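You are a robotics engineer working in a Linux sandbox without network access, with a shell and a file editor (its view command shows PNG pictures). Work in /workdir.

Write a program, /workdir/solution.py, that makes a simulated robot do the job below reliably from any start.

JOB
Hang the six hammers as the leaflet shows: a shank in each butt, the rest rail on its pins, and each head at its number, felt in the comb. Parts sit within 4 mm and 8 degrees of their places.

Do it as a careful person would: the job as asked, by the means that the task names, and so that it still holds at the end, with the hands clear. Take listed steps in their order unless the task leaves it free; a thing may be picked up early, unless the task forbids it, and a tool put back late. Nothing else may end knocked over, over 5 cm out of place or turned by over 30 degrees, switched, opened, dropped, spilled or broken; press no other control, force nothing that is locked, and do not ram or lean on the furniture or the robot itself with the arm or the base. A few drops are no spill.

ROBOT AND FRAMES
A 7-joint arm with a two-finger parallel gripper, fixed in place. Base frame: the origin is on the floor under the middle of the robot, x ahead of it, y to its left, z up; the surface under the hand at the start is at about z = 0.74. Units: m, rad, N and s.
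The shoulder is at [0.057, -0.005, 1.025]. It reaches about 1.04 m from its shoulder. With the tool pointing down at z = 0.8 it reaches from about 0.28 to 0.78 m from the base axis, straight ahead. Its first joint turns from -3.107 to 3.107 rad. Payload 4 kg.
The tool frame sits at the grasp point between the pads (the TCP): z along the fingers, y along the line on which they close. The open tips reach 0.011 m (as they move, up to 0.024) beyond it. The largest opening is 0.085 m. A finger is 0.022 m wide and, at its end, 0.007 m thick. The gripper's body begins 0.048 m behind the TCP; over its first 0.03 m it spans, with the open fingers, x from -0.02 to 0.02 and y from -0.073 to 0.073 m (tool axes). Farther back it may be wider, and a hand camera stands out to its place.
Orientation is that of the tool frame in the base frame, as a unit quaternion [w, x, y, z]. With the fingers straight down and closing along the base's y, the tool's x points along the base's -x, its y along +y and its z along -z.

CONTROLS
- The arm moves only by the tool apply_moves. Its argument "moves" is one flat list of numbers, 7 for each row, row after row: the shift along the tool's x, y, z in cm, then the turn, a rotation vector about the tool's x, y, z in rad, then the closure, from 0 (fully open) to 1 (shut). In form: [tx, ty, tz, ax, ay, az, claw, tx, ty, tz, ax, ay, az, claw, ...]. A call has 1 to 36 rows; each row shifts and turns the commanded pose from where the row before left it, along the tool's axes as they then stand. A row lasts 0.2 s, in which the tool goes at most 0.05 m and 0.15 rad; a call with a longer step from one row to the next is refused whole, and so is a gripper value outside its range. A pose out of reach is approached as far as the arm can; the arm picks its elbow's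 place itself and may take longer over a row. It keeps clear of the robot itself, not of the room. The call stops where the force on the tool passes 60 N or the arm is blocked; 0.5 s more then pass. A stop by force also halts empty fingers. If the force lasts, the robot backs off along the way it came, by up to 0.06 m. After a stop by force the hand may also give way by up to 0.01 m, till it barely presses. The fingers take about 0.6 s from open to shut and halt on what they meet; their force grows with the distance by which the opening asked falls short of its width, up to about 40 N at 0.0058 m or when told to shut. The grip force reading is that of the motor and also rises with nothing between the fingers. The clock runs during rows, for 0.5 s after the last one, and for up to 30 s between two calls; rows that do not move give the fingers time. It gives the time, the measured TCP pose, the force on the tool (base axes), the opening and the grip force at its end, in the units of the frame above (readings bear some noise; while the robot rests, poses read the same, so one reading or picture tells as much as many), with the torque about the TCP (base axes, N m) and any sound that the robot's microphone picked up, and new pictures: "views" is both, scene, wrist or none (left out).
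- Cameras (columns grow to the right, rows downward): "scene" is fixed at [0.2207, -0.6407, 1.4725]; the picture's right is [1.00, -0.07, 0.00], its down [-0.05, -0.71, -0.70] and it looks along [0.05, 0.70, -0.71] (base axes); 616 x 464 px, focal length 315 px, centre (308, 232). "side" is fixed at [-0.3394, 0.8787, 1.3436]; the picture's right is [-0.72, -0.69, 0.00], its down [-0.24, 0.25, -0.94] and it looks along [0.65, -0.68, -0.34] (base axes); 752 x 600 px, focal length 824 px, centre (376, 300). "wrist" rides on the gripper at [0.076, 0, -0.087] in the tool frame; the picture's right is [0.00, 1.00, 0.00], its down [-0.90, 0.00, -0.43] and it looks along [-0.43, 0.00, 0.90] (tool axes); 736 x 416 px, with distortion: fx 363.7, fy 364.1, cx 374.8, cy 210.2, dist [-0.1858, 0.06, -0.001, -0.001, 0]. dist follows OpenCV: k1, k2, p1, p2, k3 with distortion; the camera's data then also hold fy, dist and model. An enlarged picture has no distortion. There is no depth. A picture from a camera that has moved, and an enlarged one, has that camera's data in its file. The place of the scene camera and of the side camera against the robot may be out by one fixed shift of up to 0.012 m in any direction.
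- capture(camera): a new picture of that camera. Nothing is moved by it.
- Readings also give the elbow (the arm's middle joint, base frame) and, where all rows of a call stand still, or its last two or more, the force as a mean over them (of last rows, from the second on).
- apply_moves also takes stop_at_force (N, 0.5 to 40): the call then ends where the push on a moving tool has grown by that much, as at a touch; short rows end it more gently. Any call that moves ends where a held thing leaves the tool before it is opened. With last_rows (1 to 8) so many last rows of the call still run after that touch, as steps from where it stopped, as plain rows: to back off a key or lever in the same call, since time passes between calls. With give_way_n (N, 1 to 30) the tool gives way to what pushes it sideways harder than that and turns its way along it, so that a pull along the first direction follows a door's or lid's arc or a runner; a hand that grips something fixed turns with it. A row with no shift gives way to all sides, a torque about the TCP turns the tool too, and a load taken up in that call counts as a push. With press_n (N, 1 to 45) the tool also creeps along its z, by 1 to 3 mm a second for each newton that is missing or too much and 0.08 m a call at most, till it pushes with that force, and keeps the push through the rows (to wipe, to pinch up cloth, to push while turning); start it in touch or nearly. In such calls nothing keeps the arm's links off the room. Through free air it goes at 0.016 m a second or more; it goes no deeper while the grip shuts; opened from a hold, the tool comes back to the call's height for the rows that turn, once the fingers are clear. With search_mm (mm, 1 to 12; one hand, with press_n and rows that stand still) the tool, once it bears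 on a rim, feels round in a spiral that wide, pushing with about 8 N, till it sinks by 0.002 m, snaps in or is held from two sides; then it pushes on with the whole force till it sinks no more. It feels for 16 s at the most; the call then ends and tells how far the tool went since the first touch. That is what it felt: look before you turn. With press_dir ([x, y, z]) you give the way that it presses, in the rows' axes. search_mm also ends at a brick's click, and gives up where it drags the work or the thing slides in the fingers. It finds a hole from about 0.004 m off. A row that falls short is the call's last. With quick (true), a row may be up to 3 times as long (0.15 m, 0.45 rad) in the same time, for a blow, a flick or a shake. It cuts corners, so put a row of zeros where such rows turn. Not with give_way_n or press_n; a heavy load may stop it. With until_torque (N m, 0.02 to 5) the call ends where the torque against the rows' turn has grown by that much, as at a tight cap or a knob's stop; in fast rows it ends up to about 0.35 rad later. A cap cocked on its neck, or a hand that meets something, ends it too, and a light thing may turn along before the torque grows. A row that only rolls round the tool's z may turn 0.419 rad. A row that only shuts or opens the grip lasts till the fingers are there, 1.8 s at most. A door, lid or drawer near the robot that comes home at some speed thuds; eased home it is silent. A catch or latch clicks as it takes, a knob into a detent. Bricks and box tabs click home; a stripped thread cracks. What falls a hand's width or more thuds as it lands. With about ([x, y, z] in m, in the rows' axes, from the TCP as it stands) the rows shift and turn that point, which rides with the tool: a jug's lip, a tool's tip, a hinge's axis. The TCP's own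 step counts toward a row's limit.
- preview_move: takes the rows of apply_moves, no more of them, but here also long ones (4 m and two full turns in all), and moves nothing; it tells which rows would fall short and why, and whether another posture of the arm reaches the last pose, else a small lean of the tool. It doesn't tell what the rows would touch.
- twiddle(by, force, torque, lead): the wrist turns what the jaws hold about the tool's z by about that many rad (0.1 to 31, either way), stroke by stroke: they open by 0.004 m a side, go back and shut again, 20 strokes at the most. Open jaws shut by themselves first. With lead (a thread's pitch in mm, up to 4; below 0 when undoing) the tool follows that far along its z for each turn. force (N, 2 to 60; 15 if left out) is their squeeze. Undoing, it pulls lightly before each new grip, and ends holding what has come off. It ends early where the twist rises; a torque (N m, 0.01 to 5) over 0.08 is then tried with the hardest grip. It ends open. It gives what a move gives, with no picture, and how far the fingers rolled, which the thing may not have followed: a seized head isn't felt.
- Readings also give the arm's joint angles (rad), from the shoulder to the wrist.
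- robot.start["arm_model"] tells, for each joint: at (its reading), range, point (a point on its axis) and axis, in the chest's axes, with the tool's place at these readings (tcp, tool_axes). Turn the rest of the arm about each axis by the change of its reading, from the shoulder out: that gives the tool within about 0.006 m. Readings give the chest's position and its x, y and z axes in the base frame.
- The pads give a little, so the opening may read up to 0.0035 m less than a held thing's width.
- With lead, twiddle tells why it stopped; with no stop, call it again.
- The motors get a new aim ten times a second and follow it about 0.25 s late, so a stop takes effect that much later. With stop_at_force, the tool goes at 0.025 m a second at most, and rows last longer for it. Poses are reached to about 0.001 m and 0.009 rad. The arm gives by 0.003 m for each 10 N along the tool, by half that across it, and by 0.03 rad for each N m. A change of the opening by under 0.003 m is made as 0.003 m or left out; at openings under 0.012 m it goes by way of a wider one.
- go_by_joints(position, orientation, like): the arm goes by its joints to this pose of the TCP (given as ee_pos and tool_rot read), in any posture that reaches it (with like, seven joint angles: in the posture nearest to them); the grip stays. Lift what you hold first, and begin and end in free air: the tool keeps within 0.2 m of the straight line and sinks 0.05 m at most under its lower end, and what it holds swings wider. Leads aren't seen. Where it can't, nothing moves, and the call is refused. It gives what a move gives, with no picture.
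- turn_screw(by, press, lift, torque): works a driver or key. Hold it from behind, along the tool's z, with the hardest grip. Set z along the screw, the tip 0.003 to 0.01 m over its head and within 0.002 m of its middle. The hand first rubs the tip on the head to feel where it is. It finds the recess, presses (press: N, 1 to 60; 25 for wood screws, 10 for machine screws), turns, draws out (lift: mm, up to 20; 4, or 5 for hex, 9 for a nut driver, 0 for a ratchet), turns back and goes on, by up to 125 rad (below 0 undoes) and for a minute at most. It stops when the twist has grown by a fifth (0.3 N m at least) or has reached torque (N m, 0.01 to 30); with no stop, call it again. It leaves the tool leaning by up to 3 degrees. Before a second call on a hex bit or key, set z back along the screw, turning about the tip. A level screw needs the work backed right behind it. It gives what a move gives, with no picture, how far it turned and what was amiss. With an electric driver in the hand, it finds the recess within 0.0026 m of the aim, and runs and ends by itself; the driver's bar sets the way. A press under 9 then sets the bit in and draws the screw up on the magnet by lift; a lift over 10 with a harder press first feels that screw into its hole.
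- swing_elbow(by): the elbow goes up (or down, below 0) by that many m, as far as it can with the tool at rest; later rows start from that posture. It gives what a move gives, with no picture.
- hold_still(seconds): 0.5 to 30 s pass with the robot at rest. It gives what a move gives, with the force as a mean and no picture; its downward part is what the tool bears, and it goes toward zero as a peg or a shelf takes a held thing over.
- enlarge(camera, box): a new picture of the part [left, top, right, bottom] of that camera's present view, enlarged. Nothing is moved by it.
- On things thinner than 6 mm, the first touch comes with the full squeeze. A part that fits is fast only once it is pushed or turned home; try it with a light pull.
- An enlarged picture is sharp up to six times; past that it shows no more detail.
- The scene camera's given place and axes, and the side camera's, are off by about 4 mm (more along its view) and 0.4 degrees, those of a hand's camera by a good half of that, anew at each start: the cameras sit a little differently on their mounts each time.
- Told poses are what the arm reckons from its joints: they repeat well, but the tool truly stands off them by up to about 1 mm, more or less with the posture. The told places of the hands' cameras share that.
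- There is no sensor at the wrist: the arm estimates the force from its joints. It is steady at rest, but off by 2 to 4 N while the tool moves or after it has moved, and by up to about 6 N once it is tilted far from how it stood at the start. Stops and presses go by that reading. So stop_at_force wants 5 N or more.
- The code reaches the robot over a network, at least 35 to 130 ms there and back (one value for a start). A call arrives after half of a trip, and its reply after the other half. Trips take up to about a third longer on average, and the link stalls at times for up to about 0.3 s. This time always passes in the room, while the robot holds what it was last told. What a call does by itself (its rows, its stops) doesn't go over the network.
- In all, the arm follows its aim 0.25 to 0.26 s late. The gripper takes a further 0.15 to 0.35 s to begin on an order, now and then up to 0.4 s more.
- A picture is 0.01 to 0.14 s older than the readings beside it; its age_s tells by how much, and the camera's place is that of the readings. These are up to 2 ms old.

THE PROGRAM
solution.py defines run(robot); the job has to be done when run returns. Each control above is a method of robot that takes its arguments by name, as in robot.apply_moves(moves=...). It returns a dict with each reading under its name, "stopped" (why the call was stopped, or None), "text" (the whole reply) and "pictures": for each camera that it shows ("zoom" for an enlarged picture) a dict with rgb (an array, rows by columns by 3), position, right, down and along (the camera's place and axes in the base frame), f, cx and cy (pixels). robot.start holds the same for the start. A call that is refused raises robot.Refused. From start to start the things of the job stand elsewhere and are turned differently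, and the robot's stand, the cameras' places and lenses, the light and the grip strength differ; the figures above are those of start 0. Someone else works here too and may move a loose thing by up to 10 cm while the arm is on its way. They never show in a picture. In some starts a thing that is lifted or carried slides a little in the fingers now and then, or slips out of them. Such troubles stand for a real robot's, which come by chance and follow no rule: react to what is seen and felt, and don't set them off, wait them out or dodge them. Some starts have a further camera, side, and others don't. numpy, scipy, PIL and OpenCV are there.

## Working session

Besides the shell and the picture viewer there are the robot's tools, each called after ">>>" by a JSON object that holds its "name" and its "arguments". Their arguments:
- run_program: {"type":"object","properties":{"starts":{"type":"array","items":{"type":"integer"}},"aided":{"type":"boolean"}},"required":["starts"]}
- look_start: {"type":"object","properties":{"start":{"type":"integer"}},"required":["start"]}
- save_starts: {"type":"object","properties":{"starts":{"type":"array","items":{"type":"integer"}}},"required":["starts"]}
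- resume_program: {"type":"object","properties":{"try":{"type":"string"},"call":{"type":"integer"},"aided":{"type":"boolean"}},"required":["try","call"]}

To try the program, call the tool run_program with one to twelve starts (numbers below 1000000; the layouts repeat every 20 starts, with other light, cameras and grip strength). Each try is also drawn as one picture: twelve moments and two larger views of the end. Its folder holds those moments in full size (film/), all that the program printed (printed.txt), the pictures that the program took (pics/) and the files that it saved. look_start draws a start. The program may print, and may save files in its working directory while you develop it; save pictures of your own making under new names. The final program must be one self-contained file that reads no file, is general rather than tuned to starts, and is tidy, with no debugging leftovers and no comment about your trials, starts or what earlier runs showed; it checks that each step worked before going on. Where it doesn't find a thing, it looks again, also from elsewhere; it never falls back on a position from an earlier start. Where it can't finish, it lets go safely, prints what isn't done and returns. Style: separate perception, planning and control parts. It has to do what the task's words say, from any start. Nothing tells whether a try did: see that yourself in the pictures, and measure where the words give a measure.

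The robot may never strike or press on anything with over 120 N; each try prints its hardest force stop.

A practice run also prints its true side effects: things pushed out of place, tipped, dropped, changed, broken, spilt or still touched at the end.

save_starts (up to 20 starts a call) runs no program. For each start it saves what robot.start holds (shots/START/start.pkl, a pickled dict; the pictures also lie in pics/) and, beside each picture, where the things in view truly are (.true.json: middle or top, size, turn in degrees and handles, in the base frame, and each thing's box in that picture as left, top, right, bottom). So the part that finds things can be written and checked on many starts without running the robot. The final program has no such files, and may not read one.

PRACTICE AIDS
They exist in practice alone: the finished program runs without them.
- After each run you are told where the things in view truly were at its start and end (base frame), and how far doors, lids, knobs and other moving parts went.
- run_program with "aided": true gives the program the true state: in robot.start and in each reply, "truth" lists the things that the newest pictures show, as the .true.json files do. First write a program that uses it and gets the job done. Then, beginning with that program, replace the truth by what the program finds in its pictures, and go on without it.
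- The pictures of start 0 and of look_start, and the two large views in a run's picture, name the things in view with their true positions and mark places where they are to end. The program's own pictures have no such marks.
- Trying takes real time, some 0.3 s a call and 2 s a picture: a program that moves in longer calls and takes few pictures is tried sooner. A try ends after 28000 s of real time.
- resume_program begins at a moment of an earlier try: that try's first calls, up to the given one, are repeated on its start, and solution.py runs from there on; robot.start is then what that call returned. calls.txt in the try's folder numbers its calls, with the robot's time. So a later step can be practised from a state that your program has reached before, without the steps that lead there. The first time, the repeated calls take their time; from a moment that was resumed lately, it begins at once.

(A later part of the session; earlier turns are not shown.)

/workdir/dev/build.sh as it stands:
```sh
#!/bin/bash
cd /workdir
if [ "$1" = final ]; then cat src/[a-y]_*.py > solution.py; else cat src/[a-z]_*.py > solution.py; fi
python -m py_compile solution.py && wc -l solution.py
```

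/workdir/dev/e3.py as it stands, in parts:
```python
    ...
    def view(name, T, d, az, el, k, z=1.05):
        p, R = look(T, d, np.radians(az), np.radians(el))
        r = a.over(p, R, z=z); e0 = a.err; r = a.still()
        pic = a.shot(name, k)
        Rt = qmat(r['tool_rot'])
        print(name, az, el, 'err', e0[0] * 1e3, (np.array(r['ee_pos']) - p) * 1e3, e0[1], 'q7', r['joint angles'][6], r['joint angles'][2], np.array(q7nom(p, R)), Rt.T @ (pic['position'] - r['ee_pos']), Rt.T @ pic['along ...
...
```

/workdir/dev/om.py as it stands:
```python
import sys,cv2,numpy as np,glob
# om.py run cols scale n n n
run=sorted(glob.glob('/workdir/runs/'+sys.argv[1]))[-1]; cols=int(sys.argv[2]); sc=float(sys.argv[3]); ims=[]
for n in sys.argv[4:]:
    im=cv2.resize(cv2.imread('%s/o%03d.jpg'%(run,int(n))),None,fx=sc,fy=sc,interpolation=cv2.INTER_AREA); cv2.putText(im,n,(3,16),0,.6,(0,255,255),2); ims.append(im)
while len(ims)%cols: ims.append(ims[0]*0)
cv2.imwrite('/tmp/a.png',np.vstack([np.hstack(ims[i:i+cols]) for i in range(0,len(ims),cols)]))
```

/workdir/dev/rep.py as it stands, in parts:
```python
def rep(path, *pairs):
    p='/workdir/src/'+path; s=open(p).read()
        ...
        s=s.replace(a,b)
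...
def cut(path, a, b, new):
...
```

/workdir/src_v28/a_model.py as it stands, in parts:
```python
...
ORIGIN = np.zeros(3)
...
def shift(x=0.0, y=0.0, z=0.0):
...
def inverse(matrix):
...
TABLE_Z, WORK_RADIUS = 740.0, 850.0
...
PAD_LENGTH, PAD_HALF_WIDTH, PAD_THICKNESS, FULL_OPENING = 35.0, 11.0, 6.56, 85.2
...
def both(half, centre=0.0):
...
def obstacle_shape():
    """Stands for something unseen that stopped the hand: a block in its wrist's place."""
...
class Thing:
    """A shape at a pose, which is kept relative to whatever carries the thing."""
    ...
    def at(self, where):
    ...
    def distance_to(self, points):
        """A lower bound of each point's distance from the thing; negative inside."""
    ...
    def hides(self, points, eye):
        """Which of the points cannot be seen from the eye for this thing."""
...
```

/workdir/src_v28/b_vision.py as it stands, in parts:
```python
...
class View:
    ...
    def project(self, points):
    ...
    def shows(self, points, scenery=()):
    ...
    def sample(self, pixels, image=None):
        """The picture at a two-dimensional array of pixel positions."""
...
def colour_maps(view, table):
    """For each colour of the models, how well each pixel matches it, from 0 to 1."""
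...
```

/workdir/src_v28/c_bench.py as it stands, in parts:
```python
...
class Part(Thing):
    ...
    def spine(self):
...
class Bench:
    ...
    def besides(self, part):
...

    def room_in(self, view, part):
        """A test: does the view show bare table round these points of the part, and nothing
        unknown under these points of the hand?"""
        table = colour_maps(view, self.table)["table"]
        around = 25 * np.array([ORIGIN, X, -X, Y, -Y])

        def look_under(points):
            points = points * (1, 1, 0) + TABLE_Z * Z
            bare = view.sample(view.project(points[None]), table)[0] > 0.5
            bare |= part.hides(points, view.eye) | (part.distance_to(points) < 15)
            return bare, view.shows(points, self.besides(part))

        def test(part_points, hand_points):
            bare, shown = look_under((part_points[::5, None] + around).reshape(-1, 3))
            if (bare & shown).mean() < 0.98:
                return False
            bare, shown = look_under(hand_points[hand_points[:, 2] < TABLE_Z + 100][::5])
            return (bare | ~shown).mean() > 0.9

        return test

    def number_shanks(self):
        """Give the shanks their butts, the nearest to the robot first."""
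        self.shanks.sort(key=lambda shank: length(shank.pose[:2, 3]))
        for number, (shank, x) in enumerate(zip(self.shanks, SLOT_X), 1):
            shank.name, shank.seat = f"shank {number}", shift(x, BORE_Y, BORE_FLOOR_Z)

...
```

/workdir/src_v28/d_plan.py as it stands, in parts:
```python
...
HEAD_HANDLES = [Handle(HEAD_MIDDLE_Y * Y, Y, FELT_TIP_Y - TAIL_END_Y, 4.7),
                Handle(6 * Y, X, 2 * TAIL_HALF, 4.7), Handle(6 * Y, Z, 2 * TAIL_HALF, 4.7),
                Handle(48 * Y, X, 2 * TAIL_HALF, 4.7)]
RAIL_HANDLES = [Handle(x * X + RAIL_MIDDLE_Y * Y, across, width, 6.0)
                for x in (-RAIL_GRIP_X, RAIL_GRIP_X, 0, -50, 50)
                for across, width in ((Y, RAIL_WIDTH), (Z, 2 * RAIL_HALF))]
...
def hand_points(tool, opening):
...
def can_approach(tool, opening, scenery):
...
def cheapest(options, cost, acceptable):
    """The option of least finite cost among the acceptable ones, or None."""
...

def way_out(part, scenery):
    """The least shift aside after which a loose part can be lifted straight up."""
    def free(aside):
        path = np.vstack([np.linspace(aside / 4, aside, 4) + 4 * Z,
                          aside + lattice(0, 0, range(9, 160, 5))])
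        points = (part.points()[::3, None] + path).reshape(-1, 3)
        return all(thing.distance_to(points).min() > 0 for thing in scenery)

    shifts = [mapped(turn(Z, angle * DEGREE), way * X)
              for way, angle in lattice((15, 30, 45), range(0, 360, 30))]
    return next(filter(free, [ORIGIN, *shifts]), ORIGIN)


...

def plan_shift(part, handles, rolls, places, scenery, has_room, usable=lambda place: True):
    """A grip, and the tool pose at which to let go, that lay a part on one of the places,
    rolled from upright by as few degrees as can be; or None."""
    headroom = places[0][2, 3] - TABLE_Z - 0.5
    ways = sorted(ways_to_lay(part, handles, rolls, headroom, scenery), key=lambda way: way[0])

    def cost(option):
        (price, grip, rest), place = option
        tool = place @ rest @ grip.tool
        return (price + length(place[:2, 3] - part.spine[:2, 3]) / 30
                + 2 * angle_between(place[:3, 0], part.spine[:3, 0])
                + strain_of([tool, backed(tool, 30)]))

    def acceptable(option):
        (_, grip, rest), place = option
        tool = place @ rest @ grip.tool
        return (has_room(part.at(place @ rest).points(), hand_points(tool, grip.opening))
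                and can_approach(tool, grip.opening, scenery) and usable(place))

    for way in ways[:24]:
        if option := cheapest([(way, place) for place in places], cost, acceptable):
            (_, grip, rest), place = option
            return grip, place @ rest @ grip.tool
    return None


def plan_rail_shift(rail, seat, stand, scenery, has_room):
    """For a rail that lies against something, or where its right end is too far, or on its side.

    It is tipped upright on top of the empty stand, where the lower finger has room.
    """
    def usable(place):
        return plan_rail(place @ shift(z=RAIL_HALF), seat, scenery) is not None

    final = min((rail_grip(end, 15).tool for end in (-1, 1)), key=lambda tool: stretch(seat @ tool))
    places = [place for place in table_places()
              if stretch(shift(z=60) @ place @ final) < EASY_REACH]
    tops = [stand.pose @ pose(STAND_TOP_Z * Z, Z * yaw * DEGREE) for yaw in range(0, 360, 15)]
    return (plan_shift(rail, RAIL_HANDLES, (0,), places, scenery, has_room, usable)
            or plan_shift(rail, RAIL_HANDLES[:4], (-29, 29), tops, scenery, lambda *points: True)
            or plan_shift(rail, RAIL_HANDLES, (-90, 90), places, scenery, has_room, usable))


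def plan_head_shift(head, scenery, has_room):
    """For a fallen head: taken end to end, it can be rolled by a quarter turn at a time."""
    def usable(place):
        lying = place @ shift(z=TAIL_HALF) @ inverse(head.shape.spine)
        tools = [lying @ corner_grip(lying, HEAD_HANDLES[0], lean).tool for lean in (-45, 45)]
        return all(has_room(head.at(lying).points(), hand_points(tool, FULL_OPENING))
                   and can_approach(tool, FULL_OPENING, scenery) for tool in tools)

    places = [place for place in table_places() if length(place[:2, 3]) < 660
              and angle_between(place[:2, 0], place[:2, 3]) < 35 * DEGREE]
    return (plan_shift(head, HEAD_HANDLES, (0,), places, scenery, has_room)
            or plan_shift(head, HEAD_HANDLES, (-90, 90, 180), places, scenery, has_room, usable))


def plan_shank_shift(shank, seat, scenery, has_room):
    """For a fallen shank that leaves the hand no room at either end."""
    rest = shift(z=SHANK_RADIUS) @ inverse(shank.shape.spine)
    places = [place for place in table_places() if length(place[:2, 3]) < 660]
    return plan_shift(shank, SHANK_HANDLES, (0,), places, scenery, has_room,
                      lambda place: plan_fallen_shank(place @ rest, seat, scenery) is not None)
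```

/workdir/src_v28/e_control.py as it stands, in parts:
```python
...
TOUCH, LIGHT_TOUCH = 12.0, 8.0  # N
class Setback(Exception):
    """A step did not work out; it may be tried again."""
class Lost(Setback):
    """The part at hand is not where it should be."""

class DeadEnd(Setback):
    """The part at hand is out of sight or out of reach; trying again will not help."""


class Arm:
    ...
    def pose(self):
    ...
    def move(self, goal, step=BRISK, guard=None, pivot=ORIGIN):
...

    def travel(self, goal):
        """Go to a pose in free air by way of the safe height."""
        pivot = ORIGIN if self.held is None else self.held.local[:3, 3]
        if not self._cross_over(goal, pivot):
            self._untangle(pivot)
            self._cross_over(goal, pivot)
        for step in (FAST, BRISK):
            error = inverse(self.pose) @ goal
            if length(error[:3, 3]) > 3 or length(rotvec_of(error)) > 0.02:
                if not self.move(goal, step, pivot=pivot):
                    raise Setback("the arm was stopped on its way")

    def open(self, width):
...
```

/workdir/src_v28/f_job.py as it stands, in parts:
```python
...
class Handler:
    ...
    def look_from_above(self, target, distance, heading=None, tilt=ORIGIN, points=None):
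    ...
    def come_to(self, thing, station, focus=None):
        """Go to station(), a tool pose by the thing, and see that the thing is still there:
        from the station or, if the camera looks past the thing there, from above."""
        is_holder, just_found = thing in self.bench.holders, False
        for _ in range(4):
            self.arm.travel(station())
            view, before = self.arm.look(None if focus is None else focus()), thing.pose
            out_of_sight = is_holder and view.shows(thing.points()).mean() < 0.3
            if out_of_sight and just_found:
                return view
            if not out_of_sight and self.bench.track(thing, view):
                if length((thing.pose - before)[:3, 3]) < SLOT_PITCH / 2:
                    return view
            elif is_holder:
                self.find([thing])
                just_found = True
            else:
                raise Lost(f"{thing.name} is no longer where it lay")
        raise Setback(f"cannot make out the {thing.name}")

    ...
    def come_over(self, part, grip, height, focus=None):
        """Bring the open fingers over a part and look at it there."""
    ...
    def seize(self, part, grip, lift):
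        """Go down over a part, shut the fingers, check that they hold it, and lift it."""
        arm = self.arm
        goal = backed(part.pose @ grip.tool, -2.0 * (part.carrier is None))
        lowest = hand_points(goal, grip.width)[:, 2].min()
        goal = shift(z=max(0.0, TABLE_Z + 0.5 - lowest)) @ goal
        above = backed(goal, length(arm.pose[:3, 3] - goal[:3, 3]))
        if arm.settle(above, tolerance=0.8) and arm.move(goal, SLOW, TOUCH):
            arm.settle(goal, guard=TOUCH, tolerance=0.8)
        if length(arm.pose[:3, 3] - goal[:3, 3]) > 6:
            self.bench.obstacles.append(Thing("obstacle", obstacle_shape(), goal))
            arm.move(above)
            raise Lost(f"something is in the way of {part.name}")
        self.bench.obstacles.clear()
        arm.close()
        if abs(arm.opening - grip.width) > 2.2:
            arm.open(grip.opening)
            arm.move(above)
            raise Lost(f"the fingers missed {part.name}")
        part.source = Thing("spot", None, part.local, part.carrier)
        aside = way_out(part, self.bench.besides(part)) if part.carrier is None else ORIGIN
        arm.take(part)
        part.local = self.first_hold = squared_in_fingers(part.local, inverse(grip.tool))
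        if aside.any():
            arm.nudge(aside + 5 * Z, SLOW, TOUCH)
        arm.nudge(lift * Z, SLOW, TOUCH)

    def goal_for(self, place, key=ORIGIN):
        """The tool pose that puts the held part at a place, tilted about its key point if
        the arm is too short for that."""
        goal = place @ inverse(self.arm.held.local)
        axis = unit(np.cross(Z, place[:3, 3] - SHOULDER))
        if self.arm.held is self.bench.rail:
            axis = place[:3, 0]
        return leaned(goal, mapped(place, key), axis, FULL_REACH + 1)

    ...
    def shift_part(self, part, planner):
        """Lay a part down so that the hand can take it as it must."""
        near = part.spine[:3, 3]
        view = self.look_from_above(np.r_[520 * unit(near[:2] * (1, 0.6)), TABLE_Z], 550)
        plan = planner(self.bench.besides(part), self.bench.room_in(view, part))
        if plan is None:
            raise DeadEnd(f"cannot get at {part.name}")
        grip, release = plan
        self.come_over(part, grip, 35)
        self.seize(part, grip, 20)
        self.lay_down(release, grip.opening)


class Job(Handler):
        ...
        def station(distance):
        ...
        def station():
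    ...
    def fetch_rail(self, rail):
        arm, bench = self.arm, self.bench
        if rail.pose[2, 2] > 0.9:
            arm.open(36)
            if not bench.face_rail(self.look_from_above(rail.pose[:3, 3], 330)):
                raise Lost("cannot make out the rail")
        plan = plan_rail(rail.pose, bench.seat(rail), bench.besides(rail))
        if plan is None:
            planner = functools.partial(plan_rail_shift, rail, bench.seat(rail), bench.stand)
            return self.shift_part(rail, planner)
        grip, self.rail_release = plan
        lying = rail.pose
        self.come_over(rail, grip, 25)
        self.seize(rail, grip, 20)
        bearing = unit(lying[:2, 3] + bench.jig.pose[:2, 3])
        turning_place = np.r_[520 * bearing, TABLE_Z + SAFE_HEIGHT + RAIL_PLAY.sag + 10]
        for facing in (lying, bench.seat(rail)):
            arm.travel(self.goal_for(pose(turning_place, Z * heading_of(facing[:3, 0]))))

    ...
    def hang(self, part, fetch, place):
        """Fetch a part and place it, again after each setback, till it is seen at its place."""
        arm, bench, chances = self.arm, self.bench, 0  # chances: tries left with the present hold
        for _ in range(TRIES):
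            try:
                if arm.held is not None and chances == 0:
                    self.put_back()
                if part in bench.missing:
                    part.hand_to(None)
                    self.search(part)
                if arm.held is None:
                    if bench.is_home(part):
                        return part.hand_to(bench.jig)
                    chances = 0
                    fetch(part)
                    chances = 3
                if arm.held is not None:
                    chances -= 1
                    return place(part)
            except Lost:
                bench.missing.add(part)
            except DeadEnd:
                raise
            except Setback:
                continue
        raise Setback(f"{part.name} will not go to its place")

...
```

```bash
cd /workdir && python - <<'EOF'
exec(open('dev/rep.py').read())
cut('c_bench.py','    def room_in(self','    def number_shanks','''    def bareness_in(self, view, part):
        """A function of points: the share of them with only the table or this part under them.
        Those whose places the view does not show count as it is told."""
        table = colour_maps(view, self.table)["table"]

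        def share(points, unseen):
            points = points * (1, 1, 0) + TABLE_Z * Z
            bare = view.sample(view.project(points[None]), table)[0] > 0.5
            bare |= part.hides(points, view.eye) | (part.distance_to(points) < 15)
            return np.where(view.shows(points, self.besides(part)), bare, unseen).mean()

        return share

''')
rep('d_plan.py','''def way_out(part, scenery):''','''def low_points(tool, opening):
    """Some points of the hand that are low enough to meet things on the table."""
    points = hand_points(tool, opening)
    return points[points[:, 2] < TABLE_Z + 100][::5]


def has_room(bareness, part, tool, opening):
    """Whether the table is seen to be bare round a part, and nothing unknown is under the hand."""
    around = part.points()[::5, None] + 25 * np.array([ORIGIN, X, -X, Y, -Y])
    return (bareness(around.reshape(-1, 3), unseen=False) >= 0.98
            and bareness(low_points(tool, opening), unseen=True) > 0.9)


def plan_sidestep(tool, width, scenery, bareness):
    """The shift of the wide open hand to the barer side that leaves a part just between the
    fingers; or None."""
    steps = [shift(y=way) for way in both((FULL_OPENING - width) / 2 - 6)]
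    return cheapest(steps, lambda step: -bareness(low_points(tool @ step, FULL_OPENING), True),
                    lambda step: can_approach(tool @ step, FULL_OPENING, scenery))


def way_out(part, scenery):''',
'def plan_shift(part, handles, rolls, places, scenery, has_room, usable=lambda place: True):',
'def plan_shift(part, handles, rolls, places, scenery, bareness, usable=lambda place: True):',
'''        return (has_room(part.at(place @ rest).points(), hand_points(tool, grip.opening))
''','''        return (has_room(bareness, part.at(place @ rest), tool, grip.opening)
''',
'def plan_rail_shift(rail, seat, stand, scenery, has_room):','def plan_rail_shift(rail, seat, stand, scenery, bareness):',
'''    return (plan_shift(rail, RAIL_HANDLES, (0,), places, scenery, has_room, usable)
            or plan_shift(rail, RAIL_HANDLES[:4], (-29, 29), tops, scenery, lambda *points: True)
            or plan_shift(rail, RAIL_HANDLES, (-90, 90), places, scenery, has_room, usable))''',
'''    return (plan_shift(rail, RAIL_HANDLES, (0,), places, scenery, bareness, usable)
            or plan_shift(rail, RAIL_HANDLES[:4], (-29, 29), tops, scenery, lambda *_, unseen: 1.0)
            or plan_shift(rail, RAIL_HANDLES, (-90, 90), places, scenery, bareness, usable))''',
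'def plan_head_shift(head, scenery, has_room):','def plan_head_shift(head, scenery, bareness):',
'all(has_room(head.at(lying).points(), hand_points(tool, FULL_OPENING))','all(has_room(bareness, head.at(lying), tool, FULL_OPENING)',
'''    return (plan_shift(head, HEAD_HANDLES, (0,), places, scenery, has_room)
            or plan_shift(head, HEAD_HANDLES, (-90, 90, 180), places, scenery, has_room, usable))''',
'''    return (plan_shift(head, HEAD_HANDLES, (0,), places, scenery, bareness)
            or plan_shift(head, HEAD_HANDLES, (-90, 90, 180), places, scenery, bareness, usable))''',
'def plan_shank_shift(shank, seat, scenery, has_room):','def plan_shank_shift(shank, seat, scenery, bareness):',
'SHANK_HANDLES, (0,), places, scenery, has_room,','SHANK_HANDLES, (0,), places, scenery, bareness,')
rep('e_control.py','''class DeadEnd(Setback):''','''class Blocked(Setback):
    """The hand has met something on its way to a tool pose."""

    def __init__(self, goal):
        super().__init__("something is in the hand's way")
        self.goal = goal


class DeadEnd(Setback):''',
'''    def travel(self, goal):
        """Go to a pose in free air by way of the safe height."""''',
'''    def travel(self, goal, guard=None):
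        """Go to a pose by way of the safe height; with guard (N), feel the way down."""''',
'''                if not self.move(goal, step, pivot=pivot):
                    raise Setback("the arm was stopped on its way")''',
'''                if not self.move(goal, step, guard, pivot):
                    raise Blocked(goal)''')
rep('f_job.py','''            self.arm.travel(station())
''','''            self.arm.travel(station(), None if is_holder else TOUCH)
''',
'''            self.bench.obstacles.append(Thing("obstacle", obstacle_shape(), goal))
            arm.move(above)
            raise Lost(f"something is in the way of {part.name}")
''','''            arm.move(above)
            raise Blocked(goal)
''',
'''    def goal_for(self, place, key=ORIGIN):''','''    def pick_up(self, part, grip, height):
        """Take a part that lies loose. If something was felt beside the rail, the hand comes down
        off centre, and the shutting fingers sweep the rail away from it."""
        bench, step = self.bench, None
        if part is bench.rail and bench.obstacles:
            bareness = bench.bareness_in(self.look_from_above(part.spine[:3, 3], 400), part)
            step = plan_sidestep(part.pose @ grip.tool, grip.width, bench.besides(part), bareness)
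        if step is None:
            self.come_over(part, grip, height)
        else:
            grip = grip._replace(opening=FULL_OPENING)
            self.come_over(part, grip._replace(tool=grip.tool @ step), height)
            part.pose = part.pose @ grip.tool @ step @ inverse(grip.tool)
        self.seize(part, grip, 20)

    def goal_for(self, place, key=ORIGIN):''',
'self.bench.room_in(view, part))','self.bench.bareness_in(view, part))',
'''        self.come_over(part, grip, 35)
        self.seize(part, grip, 20)
''','''        self.pick_up(part, grip, 35)
''',
'''        self.come_over(rail, grip, 25)
        self.seize(rail, grip, 20)
''','''        self.pick_up(rail, grip, 25)
''',
'''            except DeadEnd:
                raise
''','''            except Blocked as touch:
                if arm.held is None:
                    bench.obstacles.append(Thing("obstacle", obstacle_shape(), touch.goal))
                    bench.missing.add(part)
            except DeadEnd:
                raise
''')
EOF
awk 'length>100 {print FILENAME": "FNR}' src/[a-y]_*.py; python dev/mkres.py 032_start517 46 dev/x_617.py
```

```text
/workdir/runs/032_start517 PIC 46 f=363 t=234 call 169
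```

>>> {"name": "resume_program", "arguments": {"try": "037_start617", "call": 213}}

```text
start 617: the program ran to its end; ended at 553 s after 102 calls; force stops 0; side effects: none; picture: runs/039_start617/film.png
truly, at the start (base frame, m): hammer jig middle [0.741, -0.114, 0.828], turned -84.0 degrees; hammer shank middle [0.6, 0.149, 0.802], turned -84.0 degrees; felt hammer head middle [0.558, -0.142, 0.779], turned -87.0 degrees; hammer shank middle [0.647, 0.154, 0.802], turned -84.0 degrees; felt hammer head middle [0.564, -0.27, 0.779], turned -87.0 degrees; hammer shank middle [0.604, 0.11, 0.802], turned -84.0 degrees; felt hammer head middle [0.561, -0.206, 0.779], turned -87.0 degrees; hammer shank middle [0.651, 0.114, 0.802], turned -84.0 degrees; felt hammer head middle [0.557, -0.11, 0.779], turned -87.0 degrees; hammer shank middle [0.608, 0.07, 0.802], turned -84.0 degrees; felt hammer head middle [0.563, -0.238, 0.779], turned -87.0 degrees; hammer shank middle [0.655, 0.075, 0.802], turned -84.0 degrees; felt hammer head middle [0.56, -0.174, 0.779], turned -87.0 degrees; hammer rest rail middle [0.747, -0.386, 0.748], turned 19.0 degrees; head rack middle [0.557, -0.19, 0.761], turned -87.0 degrees
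truly, at the end (base frame, m): hammer jig middle [0.741, -0.114, 0.828], turned -84.0 degrees; hammer shank middle [0.734, -0.099, 0.866], turned -108.0 degrees; felt hammer head middle [0.558, -0.142, 0.779], turned -87.0 degrees; hammer shank middle [0.744, -0.194, 0.866], turned -115.0 degrees; felt hammer head middle [0.564, -0.27, 0.779], turned -87.0 degrees; hammer shank middle [0.731, -0.067, 0.866], turned -101.0 degrees; felt hammer head middle [0.561, -0.206, 0.779], turned -87.0 degrees; hammer shank middle [0.741, -0.163, 0.866], turned -108.0 degrees; felt hammer head middle [0.557, -0.11, 0.779], turned -87.0 degrees; hammer shank middle [0.727, -0.035, 0.866], turned 70.0 degrees; felt hammer head middle [0.563, -0.238, 0.779], turned -87.0 degrees; hammer shank middle [0.737, -0.131, 0.866], turned -103.0 degrees; felt hammer head middle [0.56, -0.174, 0.779], turned -87.0 degrees; hammer rest rail middle [0.722, -0.116, 0.866], turned -84.0 degrees; shank stand middle [0.627, 0.112, 0.755], turned -85.0 degrees; head rack middle [0.557, -0.19, 0.761], turned -87.0 degrees
cal True
t=404 pic 13 call 36 setback: something is in the hand's way
home True
end t=553 pics 32 calls 99
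```

```bash
cd /workdir && grep -v -E "fit |loose|colour" runs/039_start617/log.txt | awk '/== fetch_rail/{n++} n==2' | cut -c1-170 | head -36; python dev/om.py 039_start617 2 1.0 25 26 27 28
```

```text
== fetch_rail the rail
  mv 2   [ 763.  -338.5  975.7] F [-1.1 -0.2 -1.3] op 36.5 S716 e0.1 q -0.27 1.08 -0.04 0.46 0.56 1.34 3.06   
  mv 36   [ 732.2 -398.   968.9] F [-1.9  0.3 -1.4] op 36.5 S706 e0.3 q -0.39 1.00 0.41 0.58 -0.27 1.21 -1.27   
  mv 12   [ 722.8 -416.4  967.3] F [ 0.   0.8 -1.1] op 36.5 S712 e0.4 q -0.44 1.03 0.54 0.53 -0.52 1.28 -2.64   
PIC 24 f=363 t=484 call 64
  mv 36   [ 707.5 -390.3 1006. ] F [ 0.   0.2 -1.2] op 36.5 S712 e0.1 q -0.56 0.96 -0.07 0.51 0.07 1.35 2.02   
  mv 7   [ 703.5 -385.5 1013.2] F [-0.9  0.1 -1.6] op 36.5 S712 e0.2 q -0.58 0.95 -0.18 0.50 0.17 1.37 2.82   
PIC 25 f=363 t=494 call 67
  mv 2   [ 703.5 -385.8 1013.3] F [-1.   0.2 -1.6] op 85.1 S712 e0.2 q -0.58 0.96 -0.18 0.50 0.17 1.37 2.82   
  mv 36   [ 690.  -461.2  959.5] F [-1.9 -0.3 -0.4] op 85.1 S704 e0.1 q -0.81 1.06 0.16 0.59 -0.77 1.27 -1.40   
  mv 4   [ 688.2 -468.5  955.1] F [-0.6 -1.2 -1.1] op 85.1 S708 e0.1 q -0.83 1.09 0.18 0.56 -0.83 1.30 -1.78   
  mv 5 g [ 688.9 -467.5  789.9] F [ 0.  -0.2  0.1] op 85.1 S687 e0.1 q -0.84 1.26 0.14 0.74 -0.93 1.05 -1.52   
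PIC 26 f=363 t=512 call 72
  mv 2   [ 691.3 -467.8  790.9] F [-0.2 -0.2 -0.1] op 85.1 S690 e0.1 q -0.84 1.26 0.14 0.71 -0.92 1.07 -1.53   
  mv 6 g [ 691.  -468.5  765.6] F [-0.8 -1.2  0.3] op 85.1 S689 e0.1 q -0.83 1.29 0.14 0.72 -0.93 1.03 -1.51   
  mv 2 g [ 690.8 -468.5  765.8] F [-1.2 -1.4 -0.5] op 85.1 S688 e0.1 q -0.84 1.29 0.13 0.73 -0.94 1.02 -1.49   
  mv 2   [ 690.8 -468.5  766. ] F [-1.4 -1.4 -0.2] op 19.6 S687 e0.1 q -0.84 1.29 0.13 0.74 -0.94 1.02 -1.49   
  mv 6 g [ 690.7 -467.9  785.6] F [-1.5 -0.5 -1. ] op 19.6 S687 e0.1 q -0.84 1.26 0.13 0.74 -0.93 1.04 -1.51 held@jig [326.   25.4  27.8] [ -0.7  -0.4 101.7]  
  mv 16   [ 376.8 -216.6 1016.5] F [-1.  -0.9 -2.2] op 19.6 S381 e0.0 q -0.96 0.13 0.21 2.09 -0.87 1.06 -1.15 held@jig [  41.2 -259.5  259.3] [  0.1  -0.3 102.1]  
  mv 36   [ 478.   -66.5 1015.1] F [-0.8  0.1 -1. ] op 19.6 S476 e0.2 q -0.05 0.42 -0.52 1.74 0.86 1.42 0.92 held@jig [  39.7 -257.4  256.9] [-0.3  0.2  0. ]  
  mv 1   [ 477.9  -66.8 1015.5] F [-1.   0.  -0.9] op 19.6 S476 e0.2 q -0.05 0.42 -0.52 1.74 0.86 1.42 0.91 held@jig [  40.  -257.7  257.3] [-0.1  0.2 -0.1]  
== place_rail the rail
  mv 8   [ 700.9   -1.5 1012.2] F [-1.1 -1.  -1.5] op 19.6 S686 e0.4 q 0.18 0.96 -0.41 0.73 1.00 1.73 1.26 held@jig [ -0.8 -28.4 254.4] [ 0.3 -0.1  0.1]  
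PIC 27 f=363 t=534 call 82
   hold e rail q=0.72 [ -0.2  -1.4 -11.4] [ 0.1  7.2 -0.9] 2
== check_hold  27
  mv 4   [701.8  -0.6 952.9] F [-1.   0.6 -1.3] op 19.6 S669 e0.3 q 0.22 1.02 -0.35 0.85 1.06 1.65 1.13 held@jig [ -0.  -27.4 197.3] [-0.3  0.1  0.1]  
PIC 28 f=363 t=538 call 85
   hold e rail q=0.72 [ 0.2 -0.2 -0. ] [-0. -0. -0.] 2
  mv 9 g [702.5  -0.5 918.2] F [-1.2 -0.3 -1.1] op 19.6 S663 e0.4 q 0.21 1.06 -0.37 0.90 1.09 1.61 1.06 held@jig [ -0.4 -26.9 163.1] [ 0.1 -0.  -0. ]  
PIC 29 f=363 t=542 call 88
   hold e rail q=0.74 [-0.3  0.  -0. ] [0.1 0.  0. ] 2
  mv 4 g [708.9  -0.5 904.8] F [-1.7 -0.5 -2.4] op 19.6 S666 e0.4 q 0.22 1.09 -0.37 0.87 1.09 1.60 1.06 held@jig [  0.5 -20.2 149.9] [ 0.2 -0.   0.1]  
PIC 30 f=363 t=544 call 91
   hold e rail q=0.70 [-0.2 -0.1 -0.1] [ 0. -0. -0.] 2
  mv 10 g [708.7  -0.5 887.7] F [-1.2  1.8 -1.3] op 19.6 S664 e0.4 q 0.22 1.11 -0.36 0.89 1.10 1.58 1.03 held@jig [  0.1 -20.8 132.1] [ 0.   0.1 -0. ]  
```

View /tmp/a.png

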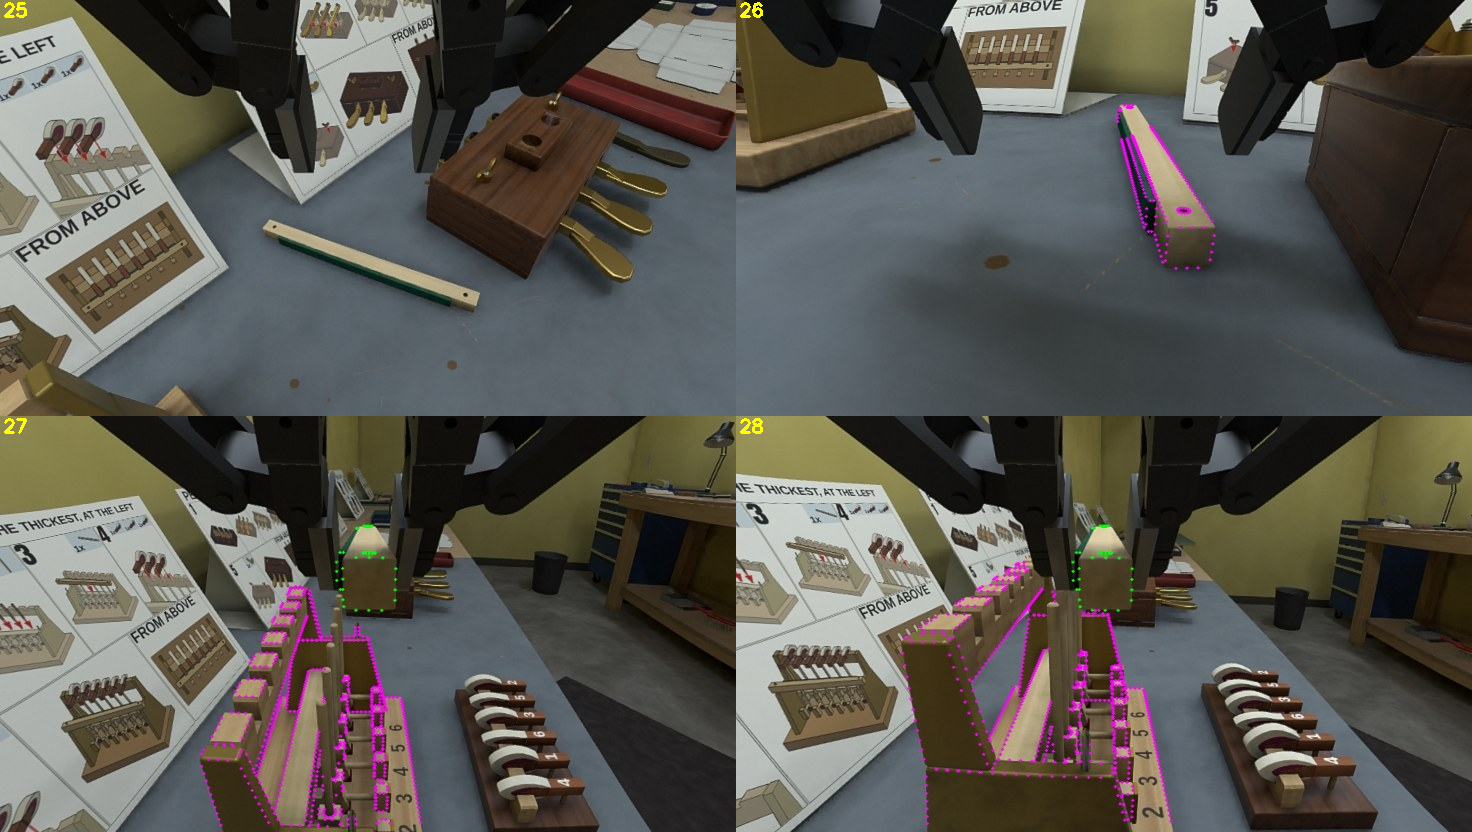

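```bash
cd /workdir && sed -i 's/-bareness(low_points(tool @ step, FULL_OPENING), True),/-bareness(low_points(tool @ step, FULL_OPENING), True),/' src/d_plan.py && dev/build.sh final && awk 'length>100' solution.py | wc -l && python -m pyflakes solution.py 2>&1 | head; cp solution.py dev/final_v29.py; cp -r src src_v29
```

```text
2123 solution.py
0
python3.13: No module named pyflakes
```

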